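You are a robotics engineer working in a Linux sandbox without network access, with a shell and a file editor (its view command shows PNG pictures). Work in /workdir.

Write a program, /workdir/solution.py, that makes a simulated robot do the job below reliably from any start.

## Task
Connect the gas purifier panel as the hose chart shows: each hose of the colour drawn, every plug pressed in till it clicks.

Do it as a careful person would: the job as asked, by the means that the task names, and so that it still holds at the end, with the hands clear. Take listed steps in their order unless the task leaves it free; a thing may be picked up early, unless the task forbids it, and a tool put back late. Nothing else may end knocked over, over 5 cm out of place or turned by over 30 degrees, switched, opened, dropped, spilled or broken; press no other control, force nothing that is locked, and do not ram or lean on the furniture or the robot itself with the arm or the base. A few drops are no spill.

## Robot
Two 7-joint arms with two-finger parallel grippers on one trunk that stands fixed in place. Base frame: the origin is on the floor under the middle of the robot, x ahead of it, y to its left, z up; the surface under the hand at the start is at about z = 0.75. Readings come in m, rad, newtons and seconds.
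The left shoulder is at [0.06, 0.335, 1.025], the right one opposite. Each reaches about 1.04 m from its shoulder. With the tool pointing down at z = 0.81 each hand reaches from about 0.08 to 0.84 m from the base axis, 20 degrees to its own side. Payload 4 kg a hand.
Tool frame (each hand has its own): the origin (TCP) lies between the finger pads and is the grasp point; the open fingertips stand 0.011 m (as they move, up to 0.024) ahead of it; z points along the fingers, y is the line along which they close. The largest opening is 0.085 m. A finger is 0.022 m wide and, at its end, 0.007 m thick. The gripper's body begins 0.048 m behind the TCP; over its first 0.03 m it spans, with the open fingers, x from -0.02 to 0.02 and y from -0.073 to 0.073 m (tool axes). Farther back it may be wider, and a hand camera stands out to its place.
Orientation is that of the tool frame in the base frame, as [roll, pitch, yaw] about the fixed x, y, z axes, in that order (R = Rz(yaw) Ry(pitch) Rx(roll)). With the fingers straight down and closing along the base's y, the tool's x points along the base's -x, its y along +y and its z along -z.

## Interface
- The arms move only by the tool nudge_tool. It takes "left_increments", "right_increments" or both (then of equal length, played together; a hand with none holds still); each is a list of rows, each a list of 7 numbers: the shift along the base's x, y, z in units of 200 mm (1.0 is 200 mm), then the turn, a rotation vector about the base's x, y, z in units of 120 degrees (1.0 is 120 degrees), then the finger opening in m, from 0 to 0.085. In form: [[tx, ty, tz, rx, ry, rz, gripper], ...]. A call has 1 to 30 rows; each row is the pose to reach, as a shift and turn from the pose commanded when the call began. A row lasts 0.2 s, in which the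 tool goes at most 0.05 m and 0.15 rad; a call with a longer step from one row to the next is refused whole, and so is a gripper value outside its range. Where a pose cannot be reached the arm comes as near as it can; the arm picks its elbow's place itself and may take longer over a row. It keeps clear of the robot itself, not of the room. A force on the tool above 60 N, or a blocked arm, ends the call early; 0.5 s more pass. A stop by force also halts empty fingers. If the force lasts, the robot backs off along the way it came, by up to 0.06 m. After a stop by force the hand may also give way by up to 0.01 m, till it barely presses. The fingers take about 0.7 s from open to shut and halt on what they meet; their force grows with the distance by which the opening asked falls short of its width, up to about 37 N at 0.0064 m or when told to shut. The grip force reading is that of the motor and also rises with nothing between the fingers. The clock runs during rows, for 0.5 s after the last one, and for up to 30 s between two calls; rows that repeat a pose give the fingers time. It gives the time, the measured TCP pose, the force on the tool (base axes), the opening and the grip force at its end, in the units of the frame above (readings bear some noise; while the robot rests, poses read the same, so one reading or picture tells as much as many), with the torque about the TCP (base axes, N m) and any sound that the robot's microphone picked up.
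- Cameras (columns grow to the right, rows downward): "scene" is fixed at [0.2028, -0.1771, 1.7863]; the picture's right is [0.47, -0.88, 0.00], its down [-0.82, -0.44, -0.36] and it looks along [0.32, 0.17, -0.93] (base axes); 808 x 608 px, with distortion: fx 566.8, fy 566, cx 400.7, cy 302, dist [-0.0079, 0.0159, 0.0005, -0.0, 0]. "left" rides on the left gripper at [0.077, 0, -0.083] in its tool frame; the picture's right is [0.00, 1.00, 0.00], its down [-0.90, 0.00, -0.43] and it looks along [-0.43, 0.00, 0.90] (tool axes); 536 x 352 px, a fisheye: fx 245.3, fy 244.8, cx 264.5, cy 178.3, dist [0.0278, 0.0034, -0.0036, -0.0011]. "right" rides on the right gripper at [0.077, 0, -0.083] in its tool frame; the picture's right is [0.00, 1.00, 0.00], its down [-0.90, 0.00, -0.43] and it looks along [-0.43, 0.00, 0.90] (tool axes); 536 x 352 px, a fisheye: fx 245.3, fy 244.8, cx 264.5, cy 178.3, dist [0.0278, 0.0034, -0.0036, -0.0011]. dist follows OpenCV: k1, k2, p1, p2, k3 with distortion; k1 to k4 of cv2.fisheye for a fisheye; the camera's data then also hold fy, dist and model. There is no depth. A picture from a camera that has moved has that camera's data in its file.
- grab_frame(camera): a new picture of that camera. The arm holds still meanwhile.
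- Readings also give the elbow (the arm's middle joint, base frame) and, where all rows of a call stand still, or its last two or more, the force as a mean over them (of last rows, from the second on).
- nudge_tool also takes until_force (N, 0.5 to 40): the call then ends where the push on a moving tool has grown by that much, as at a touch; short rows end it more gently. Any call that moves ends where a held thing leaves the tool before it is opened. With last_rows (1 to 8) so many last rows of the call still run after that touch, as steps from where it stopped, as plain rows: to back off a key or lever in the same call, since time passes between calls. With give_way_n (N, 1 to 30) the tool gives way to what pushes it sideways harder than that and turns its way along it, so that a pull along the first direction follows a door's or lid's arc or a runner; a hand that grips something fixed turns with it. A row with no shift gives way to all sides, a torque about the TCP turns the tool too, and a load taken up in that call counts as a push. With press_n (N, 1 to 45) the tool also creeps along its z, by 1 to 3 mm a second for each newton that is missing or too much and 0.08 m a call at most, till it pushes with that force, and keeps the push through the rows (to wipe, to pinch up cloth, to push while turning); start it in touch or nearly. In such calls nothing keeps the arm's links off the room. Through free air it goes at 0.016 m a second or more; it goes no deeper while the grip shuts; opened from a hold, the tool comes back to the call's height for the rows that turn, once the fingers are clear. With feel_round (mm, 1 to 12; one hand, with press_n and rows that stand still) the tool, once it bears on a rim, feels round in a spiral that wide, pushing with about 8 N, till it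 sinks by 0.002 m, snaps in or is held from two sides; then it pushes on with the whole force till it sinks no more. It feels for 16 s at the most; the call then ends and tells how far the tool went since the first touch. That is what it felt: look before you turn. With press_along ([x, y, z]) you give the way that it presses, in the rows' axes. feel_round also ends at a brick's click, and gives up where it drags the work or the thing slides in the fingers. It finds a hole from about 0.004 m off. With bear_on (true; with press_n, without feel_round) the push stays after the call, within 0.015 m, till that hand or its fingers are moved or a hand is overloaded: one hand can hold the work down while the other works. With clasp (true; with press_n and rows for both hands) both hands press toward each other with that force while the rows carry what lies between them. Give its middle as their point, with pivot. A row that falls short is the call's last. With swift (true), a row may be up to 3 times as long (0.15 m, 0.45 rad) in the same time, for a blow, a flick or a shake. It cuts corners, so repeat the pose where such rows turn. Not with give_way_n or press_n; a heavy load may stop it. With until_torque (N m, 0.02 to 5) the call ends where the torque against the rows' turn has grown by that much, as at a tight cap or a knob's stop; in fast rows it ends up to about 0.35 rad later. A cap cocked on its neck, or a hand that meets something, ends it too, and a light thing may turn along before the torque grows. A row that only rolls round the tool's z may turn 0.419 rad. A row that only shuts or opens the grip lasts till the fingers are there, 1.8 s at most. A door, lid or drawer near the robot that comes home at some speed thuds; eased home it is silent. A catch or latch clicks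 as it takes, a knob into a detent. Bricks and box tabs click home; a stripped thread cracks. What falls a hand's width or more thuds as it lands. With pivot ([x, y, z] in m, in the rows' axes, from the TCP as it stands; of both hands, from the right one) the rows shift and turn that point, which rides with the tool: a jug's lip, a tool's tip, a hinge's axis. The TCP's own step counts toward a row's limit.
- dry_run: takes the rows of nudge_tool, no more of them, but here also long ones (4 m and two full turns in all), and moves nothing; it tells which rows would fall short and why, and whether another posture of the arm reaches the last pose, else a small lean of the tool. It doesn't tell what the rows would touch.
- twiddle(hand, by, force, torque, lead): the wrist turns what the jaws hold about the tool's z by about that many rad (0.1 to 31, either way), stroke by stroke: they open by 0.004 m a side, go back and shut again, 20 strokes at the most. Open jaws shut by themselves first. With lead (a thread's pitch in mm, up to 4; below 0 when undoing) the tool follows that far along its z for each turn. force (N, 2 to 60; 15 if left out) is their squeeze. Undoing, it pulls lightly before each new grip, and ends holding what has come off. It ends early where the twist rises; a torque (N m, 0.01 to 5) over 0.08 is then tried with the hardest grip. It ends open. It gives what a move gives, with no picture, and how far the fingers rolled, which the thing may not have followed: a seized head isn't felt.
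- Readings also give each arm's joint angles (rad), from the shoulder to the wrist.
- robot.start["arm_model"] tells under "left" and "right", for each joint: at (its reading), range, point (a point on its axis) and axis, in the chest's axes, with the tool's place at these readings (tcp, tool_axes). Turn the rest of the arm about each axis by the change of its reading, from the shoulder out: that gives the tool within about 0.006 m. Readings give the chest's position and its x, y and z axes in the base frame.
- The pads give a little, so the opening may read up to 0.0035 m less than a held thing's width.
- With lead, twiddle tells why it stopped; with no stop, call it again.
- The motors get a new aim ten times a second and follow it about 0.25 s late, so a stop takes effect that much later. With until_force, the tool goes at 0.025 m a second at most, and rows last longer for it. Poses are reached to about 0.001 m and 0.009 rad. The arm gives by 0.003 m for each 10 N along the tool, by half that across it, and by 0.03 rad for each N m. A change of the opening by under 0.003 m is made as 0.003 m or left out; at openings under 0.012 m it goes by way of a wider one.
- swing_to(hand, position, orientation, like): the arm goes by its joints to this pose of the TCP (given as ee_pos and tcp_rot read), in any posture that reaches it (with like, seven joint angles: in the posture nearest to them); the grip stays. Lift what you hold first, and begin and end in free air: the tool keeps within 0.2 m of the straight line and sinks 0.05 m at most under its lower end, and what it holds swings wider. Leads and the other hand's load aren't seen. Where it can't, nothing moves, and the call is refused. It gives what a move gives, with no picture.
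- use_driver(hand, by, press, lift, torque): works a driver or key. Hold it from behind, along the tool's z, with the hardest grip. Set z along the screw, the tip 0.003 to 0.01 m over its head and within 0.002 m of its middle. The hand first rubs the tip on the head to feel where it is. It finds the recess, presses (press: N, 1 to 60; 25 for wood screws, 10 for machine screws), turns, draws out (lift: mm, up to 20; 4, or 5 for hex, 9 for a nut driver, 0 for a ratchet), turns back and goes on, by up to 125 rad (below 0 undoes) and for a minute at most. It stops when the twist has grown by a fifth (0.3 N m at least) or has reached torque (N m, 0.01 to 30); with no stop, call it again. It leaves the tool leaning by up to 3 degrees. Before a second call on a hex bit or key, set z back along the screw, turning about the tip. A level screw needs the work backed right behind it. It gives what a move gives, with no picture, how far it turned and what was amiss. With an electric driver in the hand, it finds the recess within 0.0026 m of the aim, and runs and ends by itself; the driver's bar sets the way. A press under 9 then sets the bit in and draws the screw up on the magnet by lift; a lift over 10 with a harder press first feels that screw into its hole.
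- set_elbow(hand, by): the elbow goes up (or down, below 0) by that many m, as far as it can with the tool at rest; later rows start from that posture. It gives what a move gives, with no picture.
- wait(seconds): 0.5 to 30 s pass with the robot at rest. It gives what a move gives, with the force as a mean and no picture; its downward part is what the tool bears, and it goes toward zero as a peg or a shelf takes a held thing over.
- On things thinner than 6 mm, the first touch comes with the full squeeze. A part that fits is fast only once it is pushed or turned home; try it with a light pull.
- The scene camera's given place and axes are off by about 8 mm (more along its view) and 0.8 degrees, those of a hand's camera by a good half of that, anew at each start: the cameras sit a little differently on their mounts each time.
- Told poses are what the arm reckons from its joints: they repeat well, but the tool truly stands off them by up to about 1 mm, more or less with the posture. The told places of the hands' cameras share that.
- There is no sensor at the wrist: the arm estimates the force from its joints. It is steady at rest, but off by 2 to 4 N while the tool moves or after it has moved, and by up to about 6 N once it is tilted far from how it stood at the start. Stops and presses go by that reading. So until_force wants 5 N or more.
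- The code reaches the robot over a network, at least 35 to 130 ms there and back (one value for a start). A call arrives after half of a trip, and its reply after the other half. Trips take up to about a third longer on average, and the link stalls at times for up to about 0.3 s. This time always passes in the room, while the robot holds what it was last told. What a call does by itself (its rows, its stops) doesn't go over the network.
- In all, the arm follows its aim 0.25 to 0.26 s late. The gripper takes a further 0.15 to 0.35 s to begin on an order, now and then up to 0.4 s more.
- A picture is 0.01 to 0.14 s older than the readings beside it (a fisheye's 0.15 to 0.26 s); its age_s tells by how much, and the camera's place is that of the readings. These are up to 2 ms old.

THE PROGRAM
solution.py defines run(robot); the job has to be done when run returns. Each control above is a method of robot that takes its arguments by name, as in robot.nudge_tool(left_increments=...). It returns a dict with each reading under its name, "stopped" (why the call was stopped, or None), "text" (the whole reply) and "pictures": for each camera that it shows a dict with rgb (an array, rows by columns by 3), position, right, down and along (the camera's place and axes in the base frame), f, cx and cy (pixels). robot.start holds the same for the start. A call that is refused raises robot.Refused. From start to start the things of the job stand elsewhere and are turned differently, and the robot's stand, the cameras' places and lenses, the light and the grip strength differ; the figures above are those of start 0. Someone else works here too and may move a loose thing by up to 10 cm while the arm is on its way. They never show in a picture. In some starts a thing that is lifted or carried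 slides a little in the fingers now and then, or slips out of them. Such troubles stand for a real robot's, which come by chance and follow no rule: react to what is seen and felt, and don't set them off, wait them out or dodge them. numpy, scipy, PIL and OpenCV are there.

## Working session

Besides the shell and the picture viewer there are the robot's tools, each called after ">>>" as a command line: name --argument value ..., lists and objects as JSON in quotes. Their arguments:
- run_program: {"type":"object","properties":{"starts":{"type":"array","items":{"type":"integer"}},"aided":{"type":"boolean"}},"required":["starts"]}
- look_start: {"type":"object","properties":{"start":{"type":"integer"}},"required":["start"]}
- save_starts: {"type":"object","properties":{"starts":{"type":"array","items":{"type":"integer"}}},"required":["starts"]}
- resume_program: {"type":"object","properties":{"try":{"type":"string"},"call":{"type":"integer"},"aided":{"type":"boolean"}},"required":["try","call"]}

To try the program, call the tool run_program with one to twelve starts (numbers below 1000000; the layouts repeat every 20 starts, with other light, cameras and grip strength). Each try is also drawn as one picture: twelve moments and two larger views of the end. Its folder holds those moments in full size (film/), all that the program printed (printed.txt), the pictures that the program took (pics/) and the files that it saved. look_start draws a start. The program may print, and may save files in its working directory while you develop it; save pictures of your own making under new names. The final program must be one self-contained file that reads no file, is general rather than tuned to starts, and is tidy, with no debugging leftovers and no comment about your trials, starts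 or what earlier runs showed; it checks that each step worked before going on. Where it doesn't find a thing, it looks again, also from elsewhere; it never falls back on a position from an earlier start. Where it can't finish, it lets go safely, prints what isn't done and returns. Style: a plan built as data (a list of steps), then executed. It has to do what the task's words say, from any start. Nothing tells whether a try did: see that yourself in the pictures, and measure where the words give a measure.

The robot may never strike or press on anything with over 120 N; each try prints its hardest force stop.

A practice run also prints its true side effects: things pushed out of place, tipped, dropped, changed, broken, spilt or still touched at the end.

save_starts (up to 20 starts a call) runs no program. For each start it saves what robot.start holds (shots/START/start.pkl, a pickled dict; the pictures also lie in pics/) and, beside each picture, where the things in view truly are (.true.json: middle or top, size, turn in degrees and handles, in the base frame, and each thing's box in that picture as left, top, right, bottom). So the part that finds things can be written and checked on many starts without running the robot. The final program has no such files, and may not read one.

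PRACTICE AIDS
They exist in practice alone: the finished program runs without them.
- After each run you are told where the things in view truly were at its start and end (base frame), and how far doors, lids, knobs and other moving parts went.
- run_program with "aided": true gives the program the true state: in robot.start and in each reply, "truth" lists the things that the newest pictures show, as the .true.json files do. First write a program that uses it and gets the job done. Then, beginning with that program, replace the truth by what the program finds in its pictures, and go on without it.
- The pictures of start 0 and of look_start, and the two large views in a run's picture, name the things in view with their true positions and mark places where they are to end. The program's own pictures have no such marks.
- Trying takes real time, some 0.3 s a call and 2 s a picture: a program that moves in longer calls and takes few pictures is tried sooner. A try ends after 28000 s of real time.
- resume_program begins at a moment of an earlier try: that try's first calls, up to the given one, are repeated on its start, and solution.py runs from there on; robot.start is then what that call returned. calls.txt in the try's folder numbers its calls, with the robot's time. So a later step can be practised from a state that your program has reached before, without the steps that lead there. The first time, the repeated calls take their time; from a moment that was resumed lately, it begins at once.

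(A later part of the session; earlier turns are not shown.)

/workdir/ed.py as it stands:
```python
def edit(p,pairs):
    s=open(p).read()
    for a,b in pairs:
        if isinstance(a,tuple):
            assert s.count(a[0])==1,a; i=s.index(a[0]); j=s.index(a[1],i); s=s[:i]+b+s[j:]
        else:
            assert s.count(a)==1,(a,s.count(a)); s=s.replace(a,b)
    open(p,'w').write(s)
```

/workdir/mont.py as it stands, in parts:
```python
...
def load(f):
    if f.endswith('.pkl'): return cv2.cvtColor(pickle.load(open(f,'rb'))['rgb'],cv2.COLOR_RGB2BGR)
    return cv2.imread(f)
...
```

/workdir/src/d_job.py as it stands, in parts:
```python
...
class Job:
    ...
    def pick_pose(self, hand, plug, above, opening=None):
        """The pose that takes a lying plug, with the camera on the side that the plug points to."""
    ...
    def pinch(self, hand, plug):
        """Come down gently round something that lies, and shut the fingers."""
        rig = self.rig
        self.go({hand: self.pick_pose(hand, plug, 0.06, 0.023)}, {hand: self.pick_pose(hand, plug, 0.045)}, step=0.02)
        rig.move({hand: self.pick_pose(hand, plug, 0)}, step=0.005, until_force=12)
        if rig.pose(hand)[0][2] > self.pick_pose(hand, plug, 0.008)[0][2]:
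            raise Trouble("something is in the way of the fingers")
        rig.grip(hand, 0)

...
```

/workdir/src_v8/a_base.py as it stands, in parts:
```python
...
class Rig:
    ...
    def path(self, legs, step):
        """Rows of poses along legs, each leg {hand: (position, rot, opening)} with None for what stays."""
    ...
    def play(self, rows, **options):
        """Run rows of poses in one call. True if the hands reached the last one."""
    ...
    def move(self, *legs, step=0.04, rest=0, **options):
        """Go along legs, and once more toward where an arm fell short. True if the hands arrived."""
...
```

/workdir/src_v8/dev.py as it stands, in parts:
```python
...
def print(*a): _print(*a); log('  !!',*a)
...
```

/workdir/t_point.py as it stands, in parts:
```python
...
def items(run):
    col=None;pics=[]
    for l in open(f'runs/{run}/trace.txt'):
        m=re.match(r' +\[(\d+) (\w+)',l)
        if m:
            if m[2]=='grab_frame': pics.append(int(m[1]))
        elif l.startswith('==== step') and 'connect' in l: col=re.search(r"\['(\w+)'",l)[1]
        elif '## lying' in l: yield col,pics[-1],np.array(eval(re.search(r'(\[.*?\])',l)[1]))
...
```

```bash
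cd /workdir && cat src/b_view.py src/c_plug.py
```

```text
# ---------------------------------------------------------------- pictures

class View:
    """A picture of a hand's fisheye camera, with that camera's place."""

    def __init__(self, picture, hand, white=1.0):
        self.hand = hand
        self.rgb = (np.asarray(picture["rgb"]) / white).astype(np.float32)
        self.grey = self.rgb.mean(2)
        self.position = np.array(picture["position"], float)
        left, _, right = np.linalg.svd(np.column_stack([picture["right"], picture["down"], picture["along"]]))
        self.axes = left @ right
        self.focal = np.array([picture["f"], picture.get("fy", picture["f"])])
        self.centre = np.array([picture["cx"], picture["cy"]])
        self.lens = np.r_[np.array(picture["dist"], float)[3::-1], 1]

    def mounted(self, error):
        """The same view with the camera shifted and turned by the error of its mount."""
        view = copy.copy(self)
        view.position = self.position + self.axes @ error[:3]
        view.axes = self.axes @ turn(error[3:])
        return view

    def project(self, points):
        local = (np.asarray(points, float) - self.position) @ self.axes
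        radius = np.hypot(local[..., 0], local[..., 1]) + 1e-12
        angle = np.minimum(np.arctan2(radius, local[..., 2]), 1.45)
        scale = angle * np.polyval(self.lens, angle * angle) / radius
        return local[..., :2] * scale[..., None] * self.focal + self.centre

    def sample(self, image, points):
        return sample(image, self.project(points))

    def shows(self, points):
        """Which points lie near the camera and in the part of its picture that the fingers leave free."""
        right, down = np.moveaxis((self.project(points) - self.centre) / self.focal, -1, 0)
        return (abs(down + 0.28) < 0.4) & (np.hypot(right, down) < 1) & (self.pixels_per_metre(points) > 560)

    def pixels_per_metre(self, points):
        return self.focal[0] / np.linalg.norm(points - self.position, axis=-1)

    def chroma(self, colour):
        """How far each pixel is from grey toward the colour, and how bright it is in that colour."""
        red, green, blue = np.moveaxis(cv2.GaussianBlur(self.rgb, (0, 0), 0.6), 2, 0)
        strong, middle, weak = (blue, green, red) if colour == "blue" else (red, green, blue)
        low, high, _ = COLOURS[colour]
        hue = (middle - weak) / np.maximum(strong - weak, 1)
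        gate = np.clip(np.minimum(hue - low, high - hue) / 0.08 + 0.5, 0, 1)
        return gate * np.maximum(strong - middle, 0), strong

    def tint(self, colour):
        """1 where the picture has a plug's colour, 0 where it has not."""
        chroma, bright = self.chroma(colour)
        return np.clip(chroma / (bright + 12) / COLOURS[colour][2] * 1.6 - 0.3, 0, 1)


def sample(image, pixels):
    flat = np.asarray(pixels, np.float32).reshape(-1, 2)
    width = min(len(flat), 4096)
    padded = np.pad(flat, ((0, -len(flat) % width), (0, 0))).reshape(-1, width, 2)
    values = cv2.remap(image, padded, None, cv2.INTER_LINEAR)
    return values.reshape((-1,) + image.shape[2:])[:len(flat)].reshape(np.shape(pixels)[:-1] + image.shape[2:])


def level_grid(x_range, y_range, z, step):
    x, y = np.meshgrid(np.arange(*x_range, step), np.arange(*y_range, step), indexing="ij")
    return np.stack([x, y, np.full_like(x, z)], -1)


def socket_pattern(step):
    """A socket from above: a dark hole within a dark ring."""
    half = int(0.012 / step)
    radius = np.hypot(*np.mgrid[-half:half + 1, -half:half + 1]) * step
    hole = np.clip((0.0035 - radius) / step + 0.5, 0, 1)
    ring = np.clip((0.0013 - abs(radius - 0.009)) / step + 0.5, 0, 1)
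    return cv2.GaussianBlur((1 - hole - 0.75 * ring).astype(np.float32), (0, 0), 0.0006 / step)


def find_panel(views, seated):
    """The panel's rough pose, from where its free sockets and seated plugs fit best, and how well they fit (0 to 1)."""
    step, z = 0.001, TABLE_Z + PANEL_HEIGHT
    grid, pattern = level_grid((0.25, 0.95), (-0.45, 0.5), z, step), socket_pattern(step)
    noise = np.random.default_rng(0).normal(size=grid.shape[:2]).astype(np.float32)
    free = np.max([cv2.matchTemplate(view.sample(view.grey, grid) + noise, pattern, cv2.TM_CCOEFF_NORMED)
                   for view in views], 0)
    scores = {None: np.pad(np.clip(free, 0, 1) ** 2, len(pattern) // 2)}
    for colour in set(seated.values()):
        tints = [view.sample(view.tint(colour), grid + PLUG_HALF * UP) for view in views]
        scores[colour] = 0.7 * np.max([cv2.erode(cv2.blur(tint, (3, 3)), np.ones((7, 7))) for tint in tints], 0)
    scores = {kind: cv2.GaussianBlur(cv2.dilate(score, np.ones((9, 9))), (0, 0), 2)[::2, ::2]
              for kind, score in scores.items()}
    best = (0, None)
    for yaw in np.radians(np.arange(-30, 31, 1.0)):
        offsets = np.round(on_panel([0, 0, 0, yaw], LAYOUT)[:, :2] / (2 * step)).astype(int)
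        total = np.mean([np.roll(scores[seated.get(name)], -offset, (0, 1))
                         for name, offset in zip(SOCKETS, offsets)], 0)
        i, j = np.unravel_index(total.argmax(), total.shape)
        if total[i, j] > best[0]:
            best = (total[i, j], np.r_[grid[2 * i, 2 * j], yaw])
    return best[1], best[0]


def find_socket(view, place, within):
    """The free socket that the view shows near a place, as a point at that height, or None."""
    step = 0.0004
    pattern = socket_pattern(step)
    reach = int(within / step)
    half = (reach + len(pattern) // 2) * step
    patch = view.sample(view.grey, place + level_grid((-half, half + step / 2), (-half, half + step / 2), 0, step))
    score = cv2.matchTemplate(patch, pattern, cv2.TM_CCOEFF_NORMED)
    i, j = np.unravel_index(score.argmax(), score.shape)
    if score[i, j] < 0.72 or min(i, j) == 0 or max(i, j) == 2 * reach:
        return None
    fine = [0.5 * (a - c) / (a - 2 * b + c) for a, b, c in (score[i - 1:i + 2, j], score[i, j - 1:j + 2])]
    return place + step * np.array([i - reach + fine[0], j - reach + fine[1], 0])


def refine_panel(views, rough, free, yaw):
    """The panel's pose fitted to the free sockets seen, near `yaw` where they tell none; None if none is seen."""
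    def posed(values):
        return np.insert(values, 2, rough[2])

    seen = [(SOCKETS[name], point) for view in views for name in free
            for point in [find_socket(view, on_panel(rough, SOCKETS[name]), 0.012)] if point is not None]
    if not seen:
        return None
    places, points = zip(*seen)
    fit = least_squares(lambda values: np.r_[(on_panel(posed(values), places) - points).ravel() / 0.001,
                                             (values[2] - yaw) / 0.02], rough[[0, 1, 3]], loss="soft_l1", x_scale=0.001)
    return posed(fit.x)


def calibrate(views, panel):
    """The panel's pose and both cameras' mount errors, fitted to the sockets seen; None if too few agree."""
    def mounted(values):
        return [view.mounted(values[4:10] if view.hand == "left" else values[10:]) for view in views]

    def misfit(values):
        sockets = on_panel(values[:4], LAYOUT)
        pixels = np.array([view.project(sockets) for view in mounted(values)])
        return np.r_[(pixels[which, socket] - found).ravel() / 0.3, (values[2] - panel[2]) / 0.0003,
                     values[4:] / np.tile([0.004] * 3 + [0.008] * 3, 2)]

    values = np.r_[panel, np.zeros(12)]
    for within in (0.015, 0.006):
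        seen = [(i, k, view.project(point)) for i, view in enumerate(mounted(values))
                for k, place in enumerate(on_panel(values[:4], LAYOUT))
                for point in [find_socket(view, place, within)] if point is not None]
        if len(seen) < 12:
            return None
        which, socket, found = (np.array(column) for column in zip(*seen))
        fit = least_squares(misfit, values, loss="soft_l1", x_scale=0.001)
        values = fit.x
    good = np.linalg.norm(fit.fun[:2 * len(seen)].reshape(-1, 2), axis=1) < 4
    if any(sum(views[i].hand == hand for i in which[good]) < 10 for hand in HANDS):
        return None
    return values[:4], {"left": values[4:10], "right": values[10:]}


def white_of(views, panel):
    """The colour cast of a camera, from the grey top of the panel."""
    spots = on_panel(panel, [(a, b) for a in np.linspace(-0.1, 0.1, 9) for b in (-0.172, -0.11, 0.11, 0.172)])
    seen = np.concatenate([view.sample(view.rgb, spots) for view in views])
    seen = seen[seen.min(1) > 0.5 * np.percentile(seen, 90)]
    return np.median(seen / seen[:, 1:2], 0)


# ---------------------------------------------------------------- plugs

Plug = namedtuple("Plug", "place axis match")


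def outline(view, place, axis):
    """Points of a plug's coloured outline in a view, and the outline's outward normals in the picture."""
    sight = view.position - place
    along = sight @ axis
    facing = sight - along * axis
    edge = np.arccos(min(PLUG_RADIUS / np.linalg.norm(facing), 0.9))
    u, v = unit(facing), np.cross(axis, unit(facing))
    points, tangents = [], []
    for sign in (1, -1):
        for level in np.linspace(-0.8, 0.8, 12) * PLUG_HALF:
            points.append(level * axis + PLUG_RADIUS * (u * np.cos(edge) + v * sign * np.sin(edge)))
            tangents.append(axis)
        face_seen = sign * along > PLUG_HALF
        spread = np.linspace(-0.65, 0.65, 12)
        for angle in np.pi + spread[abs(spread) > 0.35] * (np.pi - edge) if face_seen else spread * edge:
            points.append(sign * PLUG_HALF * axis + PLUG_RADIUS * (u * np.cos(angle) + v * np.sin(angle)))
            tangents.append(v * np.cos(angle) - u * np.sin(angle))
    points = place + np.array(points)
    pixels = view.project(points)
    normals = (view.project(points + 1e-4 * np.array(tangents)) - pixels)[:, ::-1] * [1, -1]
    normals /= np.linalg.norm(normals, axis=1, keepdims=True) + 1e-12
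    return points, pixels, normals * np.sign(np.sum(normals * (pixels - view.project(place)), 1))[:, None]


def edge_offsets(chroma, pixels, normals, reach):
    """How far along each normal the colour ends, in pixels, and how sharply."""
    steps = np.arange(-reach - 1, reach + 1.01, 0.25)
    profile = sample(chroma, pixels[:, None] + steps[:, None] * normals[:, None])
    fall, steps = profile[:, :-6] - profile[:, 6:], steps[3:-3]
    peak = (fall * np.exp(-0.5 * (steps / reach) ** 2)).argmax(1)
    weight = np.maximum(fall, 0) ** 2 * (abs(steps - steps[peak][:, None]) <= 1) + 1e-9
    return (weight * steps).sum(1) / weight.sum(1), fall[np.arange(len(fall)), peak]


def fit_plug(views, colour, place, axis, slack, frame=np.eye(3)):
    """Fit a plug to its outline in some views. Slack is how far it may shift (m) and turn (rad) in the frame."""
    chromas = [view.chroma(colour)[0] for view in views]
    total, slack = np.zeros(6), np.array(slack)
    for reach in (0.005, 0.004, 0.003, 0.002, 0.002, 0.0015, 0.0015, 0.0015):
        rows, targets, matches = [np.diag(1 / slack)], [-total / slack], []
        for view, chroma in zip(views, chromas):
            points, pixels, normals = outline(view, place, axis)
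            pixel_reach = max(2.0, reach * view.pixels_per_metre(place))
            offsets, sharp = edge_offsets(chroma, pixels, normals, pixel_reach)
            sure = np.clip(sharp / max(0.5 * np.median(sharp), 4), 0, 1)
            weight = sure / np.sqrt(1 + (offsets / (0.35 * pixel_reach)) ** 2) / 0.6
            motions = [*frame.T, *(np.cross(way, points - place) for way in frame.T)]
            slopes = [np.sum((view.project(points + 1e-4 * motion) - pixels) * normals, 1) / 1e-4 for motion in motions]
            rows.append(np.transpose(slopes) * weight[:, None])
            targets.append(offsets * weight)
            matches.append(np.mean((sure > 0.6) & (abs(offsets) < 1.2)))
        change = np.linalg.lstsq(np.vstack(rows), np.concatenate(targets), rcond=None)[0]
        total += change
        place, axis = place + frame @ change[:3], turn(frame @ change[3:]) @ axis
    return Plug(place, axis, np.array(matches))


def refit_plug(views, colour, plug):
    """Fit a hanging plug again with one more view, which may show it leaning otherwise than the first ones did."""
    sight = unit(plug.place - views[-1].position)
    fits = [fit_plug(views, colour, plug.place, turn(sight * angle) @ plug.axis, [0.005] * 3 + [0.2] * 3)
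            for angle in (0, -0.25, 0.25, -0.5, 0.5)]
    return pointed(views, colour, max(fits, key=lambda fit: fit.match.sum() + fit.match[-1]))


def pointed(views, colour, plug):
    """The plug with its axis toward its pin, which is the end where no cord goes on. In doubt it points down."""
    near = np.random.default_rng(0).uniform(-0.0017, 0.0017, (40, 3))
    ends = plug.place + np.multiply.outer([0.0235, -0.0235], plug.axis)[:, None] + near
    weights = [np.sum(np.cross(unit(plug.place - view.position), plug.axis) ** 2) * max(match - 0.4, 0.01) + 1e-6
               for view, match in zip(views, plug.match)]
    ahead, behind = np.average([view.sample(view.tint(colour), ends).mean(1) for view in views], 0, weights)
    return plug._replace(axis=-plug.axis) if ahead - behind > 0.02 - 0.1 * plug.axis[2] else plug


def bar_scores(tint, shapes):
    """How well a coloured bar fits at each place of a 1 mm grid, and its direction there.

    `shapes` gives the bar and the margin that has to be free, from the distances along and across its middle.
    """
    offsets = np.moveaxis(np.mgrid[-20:21, -20:21], 0, 2) * 0.001
    yaws, scores = np.arange(-90, 90, 15), []
    for yaw in yaws:
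        bar, margin = shapes(abs(offsets @ heading(yaw)[:2]), abs(offsets @ heading(yaw + 90)[:2]))
        scores.append(cv2.filter2D(tint, -1, bar / bar.sum() - margin / margin.sum()))
    return np.max(scores, 0), yaws[np.argmax(scores, 0)]


def lying_plugs(view, colour, z, radius):
    """The plugs of a colour that lie flat at about a height, in front of a camera that looks down."""
    def shapes(along, across):
        outside = np.maximum(along - PLUG_HALF, across - PLUG_RADIUS)
        return outside < -0.001, abs(outside - 0.004) < 0.002

    x, y = view.position[:2] + view.axes[:2, 2] * (view.position[2] - z)
    grid = level_grid((x - radius, x + radius), (y - radius, y + radius), z, 0.001)
    best, yaws = bar_scores(view.sample(view.tint(colour), grid), shapes)
    plugs = []
    for i, j in np.argwhere((best > 0.5) & (best == cv2.dilate(best, np.ones((15, 15))))):
        axis = -heading(yaws[i, j])
        plug = fit_plug([view], colour, grid[i, j], axis, [0.005, 0.005, 0.0003, 0.01, 0.01, 0.3])
        red, _, blue = view.sample(view.rgb, plug.place[None])[0]
        if plug.match[0] > 0.6 and (colour != "brown" or blue > 0.3 * red):
            plugs.append(pointed([view], colour, plug))
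    return plugs


def lying_cord(views, colour, panel):
    """A stretch of cord that most views show on the table, with room round it, given like a plug; or None."""
    def shapes(along, across):
        return (along < 0.018) & (across < 0.0015), (along < 0.018) & (across > 0.005) & (across < 0.014)

    grid = level_grid((0.22, 0.88), (-0.5, 0.55), TABLE_Z + HOSE_RADIUS, 0.001)
    tints = np.array([view.sample(view.tint(colour), grid) for view in views])
    shown = np.array([view.shows(grid) for view in views])
    count = shown.sum(0)
    tint = np.take_along_axis(np.sort(tints * shown, 0), len(views) - 1 - count[None] // 2, 0)[0] * (count > 1)
    plugs = cv2.dilate(cv2.erode(tint, np.ones((7, 7))), np.ones((25, 25)))
    best, yaws = bar_scores(np.minimum(tint, 0.5) * (plugs < 0.3), shapes)
    ahead, aside = np.moveaxis(panel_place(panel, grid), 2, 0)
    best *= (panel_gap(panel, grid) > 0.04) & ((ahead < 0.09) | (abs(aside) > 0.29))
    cords = []
    for i, j in np.argwhere((best > 0.2) & (best == cv2.dilate(best, np.ones((21, 21))))):
        cord = Plug(grid[i, j], -heading(yaws[i, j]), best[i, j])
        view = views[tints[:, i, j].argmax()]
        cords.append((crowding(view, cord) - cord.match + 0.5 * np.hypot(*cord.place[:2]), cord))
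    return min(cords, key=lambda item: item[0])[1] if cords else None


def confirms(view, colour, plug):
    """Whether a view shows a plug where another has: what is only printed on the chart fails this."""
    if view.sample(view.chroma(colour)[0], plug.place[None])[0] < 5:
        return False
    return fit_plug([view], colour, plug.place, plug.axis, [0.001] * 3 + [0.03] * 3).match[0] > 0.7


def crowding(view, plug):
    """How much of the room that the fingers need on both sides of a lying plug is taken (0 to about 1)."""
    side = np.cross(UP, plug.axis)
    along, across = np.meshgrid(np.arange(-0.016, 0.017, 0.002), np.arange(0.011, 0.046, 0.001))
    room = np.array([plug.place + along[..., None] * plug.axis + sign * across[..., None] * side for sign in (1, -1)])
    grey = view.sample(view.grey, room)
    coloured = np.max([view.sample(view.tint(colour), room) for colour in COLOURS], 0)
    dark = grey < 0.45 * np.percentile(grey, 80)
    return np.mean(6 * coloured * (across < 0.027) + 3 * dark * (coloured < 0.1))


def has_moved(before, after, colour):
    """Whether something of the colour stands elsewhere in the second of two views from one place."""
    return np.sum(abs(cv2.GaussianBlur(after.tint(colour) - before.tint(colour), (0, 0), 1)) > 0.4) > 70


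def plug_at(views, colour, place):
    """The plug that fits best near a place in the air: pointing down, unless another way fits clearly better."""
    def fitted(axis):
        plug = Plug(place, axis, None)
        for _ in range(3):
            plug = fit_plug(views, colour, plug.place, plug.axis, [0.01] * 3 + [0.3] * 3)
            if plug.axis @ axis > np.cos(np.radians(10)) and plug.match.min() > 0.8:
                break
        return plug

    best = fitted(-UP)
    if best.match.mean() < 0.92:
        other = max((fitted(unit(1.5 * heading(azimuth) - UP)) for azimuth in range(0, 360, 60)),
                    key=lambda plug: plug.match.mean())
        if other.match.mean() > best.match.mean() + 0.08 and other.axis[2] > -0.8:
            best = other
    return pointed(views, colour, best)


def hanging_plug(views, colour, below):
    """The plug that hangs on its hose below a point, from two or more views, or None."""
    step = 0.003
    grid = np.moveaxis(np.mgrid[-0.11:0.11:step, -0.14:0.14:step, -HOSE_LENGTH - 0.05:-0.15:step], 0, 3) + below
    score = np.ones(grid.shape[:3], np.float32)
    for view in views:
        tint = view.tint(colour)
        size = PLUG_RADIUS * view.pixels_per_metre(grid)
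        pixels = view.project(grid)
        blob = np.zeros_like(score)
        for radius in 3.5 * 1.3 ** np.arange(7):
            chosen = abs(np.log(size / radius)) <= np.log(1.3) / 2
            if chosen.any():
                spots = cv2.GaussianBlur(tint, (0, 0), 0.6 * radius) - 0.7 * cv2.GaussianBlur(tint, (0, 0), 2 * radius)
                blob[chosen] = sample(spots, pixels[chosen])
        score *= np.maximum(blob, 0)
    plugs = []
    for _ in range(4):
        peak = np.unravel_index(score.argmax(), score.shape)
        if score[peak] < 0.25 ** len(views):
            break
        plugs.append(plug_at(views, colour, grid[peak]))
        score[np.linalg.norm(grid - grid[peak], axis=-1) < 0.02] = 0
    plug = max(plugs, key=lambda plug: plug.match.sum(), default=None)
    return plug if plug is not None and plug.match.min() > 0.45 and plug.match.mean() > 0.6 else None
```

```bash
cd /workdir && cp -r src src_v9 && sed -n 148,160p runs/044_start117/calls.txt | cut -c1-260; cat src/dev.py; cat src/rec.py; ls runs | tail -20
```

```text
148 298.4 s nudge_tool
149 301.4 s nudge_tool
150 301.5 s grab_frame
151 303.4 s nudge_tool
152 306.2 s nudge_tool
153 307.4 s nudge_tool
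154 310.0 s nudge_tool
155 311.4 s nudge_tool
156 312.6 s nudge_tool
157 324.8 s nudge_tool
158 329.0 s nudge_tool
159 332.8 s nudge_tool
160 337.4 s wait
REC=[]; STEP=[0]
def _true(place):
    T=[t for t in (REC[0].truth or []) if 'plug' in t['name']]
    if not T: return None
    t=min(T,key=lambda t:np.linalg.norm(t['centre']-place))
    return t if np.linalg.norm(t['centre']-place)<0.03 else None
def note(tag,*a):
    r3=lambda v,k=3:np.round(v,k).tolist()
    if a and isinstance(a[0],Plug):
        pl=a[0]; extra=''
        if len(a)>1 and a[1]:
            p,R=REC[1].rig.pose(a[1]); extra=f'inhand {r3(pl.place*1000,1)} {np.degrees(np.arctan2(pl.axis[0],pl.axis[2])):.1f}'; pl=Plug(p+R@pl.place,R@pl.axis,pl.match)
        t=_true(pl.place); e=''
        if t:
            y,ti=np.radians([t['yaw'],t['tilt']]); h=np.array([-np.sin(y),np.cos(y),0])
            c=[s*h*np.sin(ti)-UP*np.cos(ti) for s in(1,-1)]; ang=min(np.degrees(np.arccos(min(1,abs(x@pl.axis)))) for x in c)
            e=f"ERR {r3((pl.place+0.002*pl.axis-t['centre'])*1000,1)} ang {ang:.1f} truetilt {t['tilt']}"
        log('  ##',tag,r3(pl.place),f'tilt {np.degrees(np.arccos(-pl.axis[2])):.1f}',None if pl.match is None else r3(pl.match,2),extra,e,*[r3(x,1) if isinstance(x,np.ndarray) else x for x in a[2:]])
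    else: log('  ##',tag,*a)
def checkpoint(job):
    if REC[0].n>MAXCALLS: raise SystemExit('too many calls')
    n=REC[0].n+REC[0].base; rig=job.rig; rb=rig.robot; rig.robot=None
    pickle.dump((STEP[0],{k:(v if k!="rig" else {a:(b if a!='arms' else {h:x.__dict__ for h,x in b.items()}) for a,b in v.__dict__.items() if a!='reading'}) for k,v in _plain(job.__dict__).items()}),open(f'state_{n}.pkl','wb')); rig.robot=rb
    log('== checkpoint',n,'step',STEP[0],{h:(v if v is None else 'askew' if job.askew(h) else 'along') for h,v in job.held.items()},len(job.seated),[np.round(rig.reading[h+'_joint angles'],1).tolist() for h in HANDS])
def _plain(x):
    if isinstance(x,Plug): return ('PLUG',*x)
    if isinstance(x,dict): return {k:_plain(v) for k,v in x.items()}
    if isinstance(x,list): return [_plain(v) for v in x]
    return x
def _rich(x):
    if isinstance(x,tuple) and len(x) and isinstance(x[0],str) and x[0]=='PLUG': return Plug(*x[1:])
    if isinstance(x,str) and x.startswith('held, but'): return Job.ASKEW
    if isinstance(x,dict): return {k:_rich(v) for k,v in x.items()}
    if isinstance(x,list): return [_rich(v) for v in x]
    return x
_print=print
def print(*a): _print(*a); log('  !!',*a)
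def run(robot):
    rec=Recorder(robot); rec.base=0; first=0
    if RESUME:
        first,d=pickle.load(open(f'/workdir/runs/{RESUME[0]}/state_{RESUME[1]}.pkl','rb')); rec.base=RESUME[1]
        rec.start=dict(robot.start,arm_model=pickle.load(open('/workdir/shots/0/start.pkl','rb'))['arm_model'])
        job=Job(rec); r=d.pop('rig'); arms=r.pop('arms'); r.pop('robot'); job.rig.__dict__.update(r); job.__dict__.update(_rich(d))
        for h in HANDS: job.rig.arms[h].__dict__.update(arms[h])
    else: job=Job(rec)
    REC[:]=[rec,job]
    if EXPERIMENT: return EXPERIMENT(job)
    for i,(step,*arguments) in enumerate(PLAN):
        if i<first or (STOP and STOP<=i<len(PLAN)-1): continue
        if CYCLE and i>1: globals()['FORCE_WAY']=(i//2+int(job.panel[0]*1000))%2+2; log('== way',FORCE_WAY)
        STEP[0]=i; log('==== step',i,step.__name__,arguments)
        try: step(job,*arguments)
        except (Trouble,rec.Refused) as e: print('STEP FAILED',step.__name__,e)
    job.rig.look('left'); job.rig.look('right')
    _print('open',job.open_ends(SOCKETS),'real',round(time.time()-rec.t0))

# ================= development harness (not part of the final program)
import pickle, time, os, traceback
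LOG=[]
def log(*a):
    if not LOG: LOG.append(open('trace.txt','w',buffering=1))
    LOG[0].write(' '.join(map(str,a))+'\n')
class Recorder:
    def __init__(s,robot):
        s._r=robot; s.Refused=robot.Refused; s.start=robot.start; s.n=0; s.truth=robot.start.get('truth'); s.t0=time.time(); s.last=robot.start
        s.f=open('log.pkl','wb'); pickle.dump(('start',{},robot.start),s.f)
    def __getattr__(s,name):
        def call(**kw):
            t=time.time()
            try: r=getattr(s._r,name)(**kw)
            except s.Refused as e:
                log(f'      [refused {name}: {e}]'); raise
            s.n+=1; pickle.dump((name,kw,r),s.f); s.f.flush()
            if r.get('truth'): s.truth=r['truth']
            if 't' in r: s.last=r
            extra=[l for l in r['text'].split('\n') if not l.startswith(('t:','left_','right_','chest','left joints','right joints'))] if name!='grab_frame' else kw['camera']
            hs=[h for h in ('left','right') if h+'_increments' in kw or kw.get('hand')==h]
            log(f"      [{s.n} {name} t={r.get('t','')} real={time.time()-s.t0:.0f}(+{time.time()-t:.1f})",*[f"{h[0]}:{np.round(r[h+'_ee_pos'],3).tolist()} w={r[h+'_width']} F={r[h+'_contact_force']}" for h in hs],extra or '',']')
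            return r
        return call
044_start116
044_start117
044_start118
044_start119
045_start117
046_start100
046_start101
046_start102
046_start103
046_start104
046_start105
046_start106
046_start107
046_start108
046_start117
046_start134
046_start137
047_start107
048_start107
049_start117
```

```bash
cd /workdir && cat > solution.py <<'E'
def run(robot):
    s=robot.start
    print({k:v for k,v in s.items() if k in('t','stopped','left_ee_pos','right_ee_pos','left_contact_force','right_contact_force','left_width','right_width')})
    print(s['text'][-600:])
E
cat runs/049_start117/printed.txt | cut -c1-400 | head
```

```text
None ['right_ee_pos: [0.65, -0.2185, 0.7742]', 'right_contact_force: [0.3, 1.1, 1.6]', 'right_width: 0.0147', 'stops so far: 1, the hardest at 60 N']
```

>>> resume_program --try "044_start117" --call 155

```text
start 117: the program ran to its end; ended at 311 s after 0 calls; force stops 1, the hardest at 60 N; side effects: none; picture: runs/050_start117/film.png
truly, at the start (base frame, m): brown gas hose middle [0.571, 0.31, 0.753]; brown hose plug middle [0.488, 0.331, 0.757], turned -91.0 degrees; brown hose plug middle [0.488, 0.292, 0.757], turned -91.0 degrees; brown gas hose middle [0.648, -0.266, 0.753]; brown hose plug middle [0.579, -0.215, 0.758], turned -113.0 degrees; brown hose plug middle [0.564, -0.253, 0.757], turned -113.0 degrees; brown gas hose middle [0.739, -0.254, 0.754]; brown hose plug middle [0.659, -0.223, 0.757], turned -98.0 degrees; brown hose plug middle [0.654, -0.263, 0.758], turned -98.0 degrees; red gas hose middle [0.508, 0.362, 0.753]; red hose plug middle [0.434, 0.399, 0.757], turned -108.0 degrees; red hose plug middle [0.421, 0.361, 0.757], turned -108.0 degrees; red gas hose middle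 [0.756, -0.173, 0.753]; red hose plug middle [0.677, -0.141, 0.757], turned -99.0 degrees; red hose plug middle [0.67, -0.18, 0.757], turned -99.0 degrees; blue gas hose middle [0.754, 0.369, 0.753]
truly, at the end (base frame, m): brown gas hose middle [0.649, -0.056, 0.849]; brown hose plug middle [0.616, -0.01, 0.801], turned -142.0 degrees; brown hose plug middle [0.597, -0.08, 0.801], turned -44.0 degrees; brown gas hose middle [0.627, 0.063, 0.835]; brown hose plug middle [0.63, 0.146, 0.801], turned -146.0 degrees; brown hose plug middle [0.564, -0.004, 0.801], turned 19.0 degrees; brown gas hose middle [0.682, -0.293, 0.753]; brown hose plug middle [0.65, -0.215, 0.758], turned -143.0 degrees; brown hose plug middle [0.62, -0.234, 0.757], turned -147.0 degrees; red gas hose middle [0.508, 0.359, 0.753]; red hose plug middle [0.434, 0.399, 0.758], turned -108.0 degrees; red hose plug middle [0.42, 0.355, 0.758], turned -107.0 degrees; red gas hose middle [0.756, -0.173, 0.753]; red hose plug middle [0.677, -0.141, 0.757], turned -99.0 degrees; red hose plug middle [0.67, -0.18, 0.757], turned -99.0 degrees; blue gas hose middle [0.754, 0.369, 0.753]
{'stopped': 'stopped in row 3 (right hand): the force on the tool passed its limit at 60 N (the readings are from after the stop); the commanded pose is now the measured one', 't': 311.4, 'left_ee_pos': [0.4398, 0.295, 1.0199], 'left_contact_force': [1.5, 0.9, -0.6], 'left_width': 0.0506, 'right_ee_pos': [0.6499, -0.2189, 0.774], 'right_contact_force': [0.2, 0.1, 2.0], 'right_width': 0.023}
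3, 2.21]
right_contact_force: [0.2, 0.1, 2.0]
right_moment: [-0.16, -0.07, -0.05]
right_width: 0.023
right_finger_force: 0.1
right_joint angles: [-0.159, 1.108, -0.777, 1.206, -2.374, -1.124, -1.588]
right_elbow: [0.4291, -0.3961, 1.2169]
right joints allow a turn about the tool's z of: [1.745, -4.887]
chest position: [0.0, 0.0, 1.0248]
chest axes: [[1.0, 0.0, 0.0], [0.0, 1.0, 0.0], [0.0, 0.0, 1.0]]
stops so far: 1, the hardest at 60 N
stopped in row 3 (right hand): the force on the tool passed its limit at 60 N (the readings are from after the stop); the commanded pose is now the measured one
```

```bash
cd /workdir && cat > pinches.py <<'E'
import pickle,glob,numpy as np,sys
out=[]
for f in sorted(glob.glob('runs/0[34]*/log.pkl')):
    L=[]
    with open(f,'rb') as h:
        while True:
            try:
                n,kw,r=pickle.load(h)
            except Exception: break
            if n=='grab_frame': continue
            L.append((n,kw,{k:v for k,v in r.items() if k not in('pictures','truth')}))
    for i,(n,kw,r) in enumerate(L):
        if n=='nudge_tool' and kw.get('until_force')==12 and len([k for k in kw if 'increments' in k])==1:
            h='left' if 'left_increments' in kw else 'right'
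            rows=kw[h+'_increments']; p0=L[i-1][2][h+'_ee_pos']
            tz=p0[2]+rows[-1][2]*0.2
            if tz>0.83: continue
            short=r[h+'_ee_pos'][2]-tz
            nxt=[x for x in L[i+1:i+3]]
            out.append((short,f,i,len(rows),bool(r['stopped']),r[h+'_contact_force'][2],[x[2][h+'_width'] for x in nxt]))
print(len(out),np.percentile([o[0] for o in out],[5,25,50,75,90,95,99]).round(4))
for o in sorted(out,reverse=True)[:25]: print(round(o[0]*1000,1),*o[1:])
E
time python3 pinches.py
```

```text
356 [-0.0007 -0.0003  0.      0.0003  0.0007  0.001   0.0085]
13.4 runs/046_start137/log.pkl 113 9 True 3.2 [0.0231, 0.0505]
13.2 runs/046_start137/log.pkl 105 9 True 3.7 [0.0231, 0.0505]
12.8 runs/046_start137/log.pkl 117 9 True 2.7 [0.0231, 0.0851]
12.5 runs/030_start75/log.pkl 289 9 True 1.5 [0.0232, 0.0232]
5.2 runs/030_start75/log.pkl 299 10 False 5.8 [0.0228, 0.0144]
4.9 runs/030_start75/log.pkl 300 3 True 0.6 [0.0144, 0.0144]
4.3 runs/030_start77/log.pkl 97 10 False 7.1 [0.0149, 0.0144]
2.4 runs/030_start65/log.pkl 175 10 False 4.5 [0.0148, 0.0148]
2.4 runs/030_start74/log.pkl 344 9 False 7.2 [0.0143, 0.0143]
2.3 runs/046_start105/log.pkl 149 9 False 5.4 [0.0147, 0.0147]
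2.2 runs/040_start83/log.pkl 11 9 False 1.4 [0.0147, 0.0147]
2.1 runs/033_start63/log.pkl 11 10 False 3.5 [0.0152, 0.0147]
2.1 runs/033_start45/log.pkl 157 10 False 6.0 [0.0147, 0.0147]
1.8 runs/033_start94/log.pkl 565 9 False 3.6 [0.0144, 0.0144]
1.8 runs/046_start103/log.pkl 11 9 False 4.2 [0.0149, 0.0149]
1.7 runs/046_start105/log.pkl 11 9 False 1.2 [0.0147, 0.0147]
1.3 runs/030_start77/log.pkl 10 9 False 2.5 [0.0149, 0.0149]
1.0 runs/046_start108/log.pkl 103 9 False 0.9 [0.0148, 0.0148]
1.0 runs/033_start99/log.pkl 188 9 False 0.8 [0.0148, 0.0148]
1.0 runs/030_start79/log.pkl 11 9 False 0.7 [0.0148, 0.0]
1.0 runs/030_start60/log.pkl 16 9 False -0.3 [0.0148, 0.0148]
1.0 runs/040_start92/log.pkl 176 9 False -0.4 [0.0147, 0.0147]
0.9 runs/040_start81/log.pkl 107 9 False 1.4 [0.0149, 0.0149]
0.9 runs/030_start78/log.pkl 65 9 False -1.3 [0.0148, 0.0148]
0.9 runs/033_start59/log.pkl 12 9 False 1.4 [0.0148, 0.0148]
real	0m8.265s
user	0m1.786s
sys	0m2.796s
```

```bash
cd /workdir && PYTHONPATH=. python3 - <<'E'
from ed import edit
edit('src/d_job.py',[("        rig.move({hand: self.pick_pose(hand, plug, 0)}, step=0.005, until_force=12)\n","        rig.play(rig.path([{hand: self.pick_pose(hand, plug, 0)}], 0.005), until_force=12)\n")])
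E
rm -rf src_v9; cp -r src src_v9; python3 fin.py && python3 -m py_compile solution.py && grep -n "note(\|checkpoint\|FORCE_WAY" solution.py; python3 -m pyflakes solution.py 2>&1 | head; cp solution.py final_v9.py
```

```text
1385 lines; long: []
python3.13: No module named pyflakes
```

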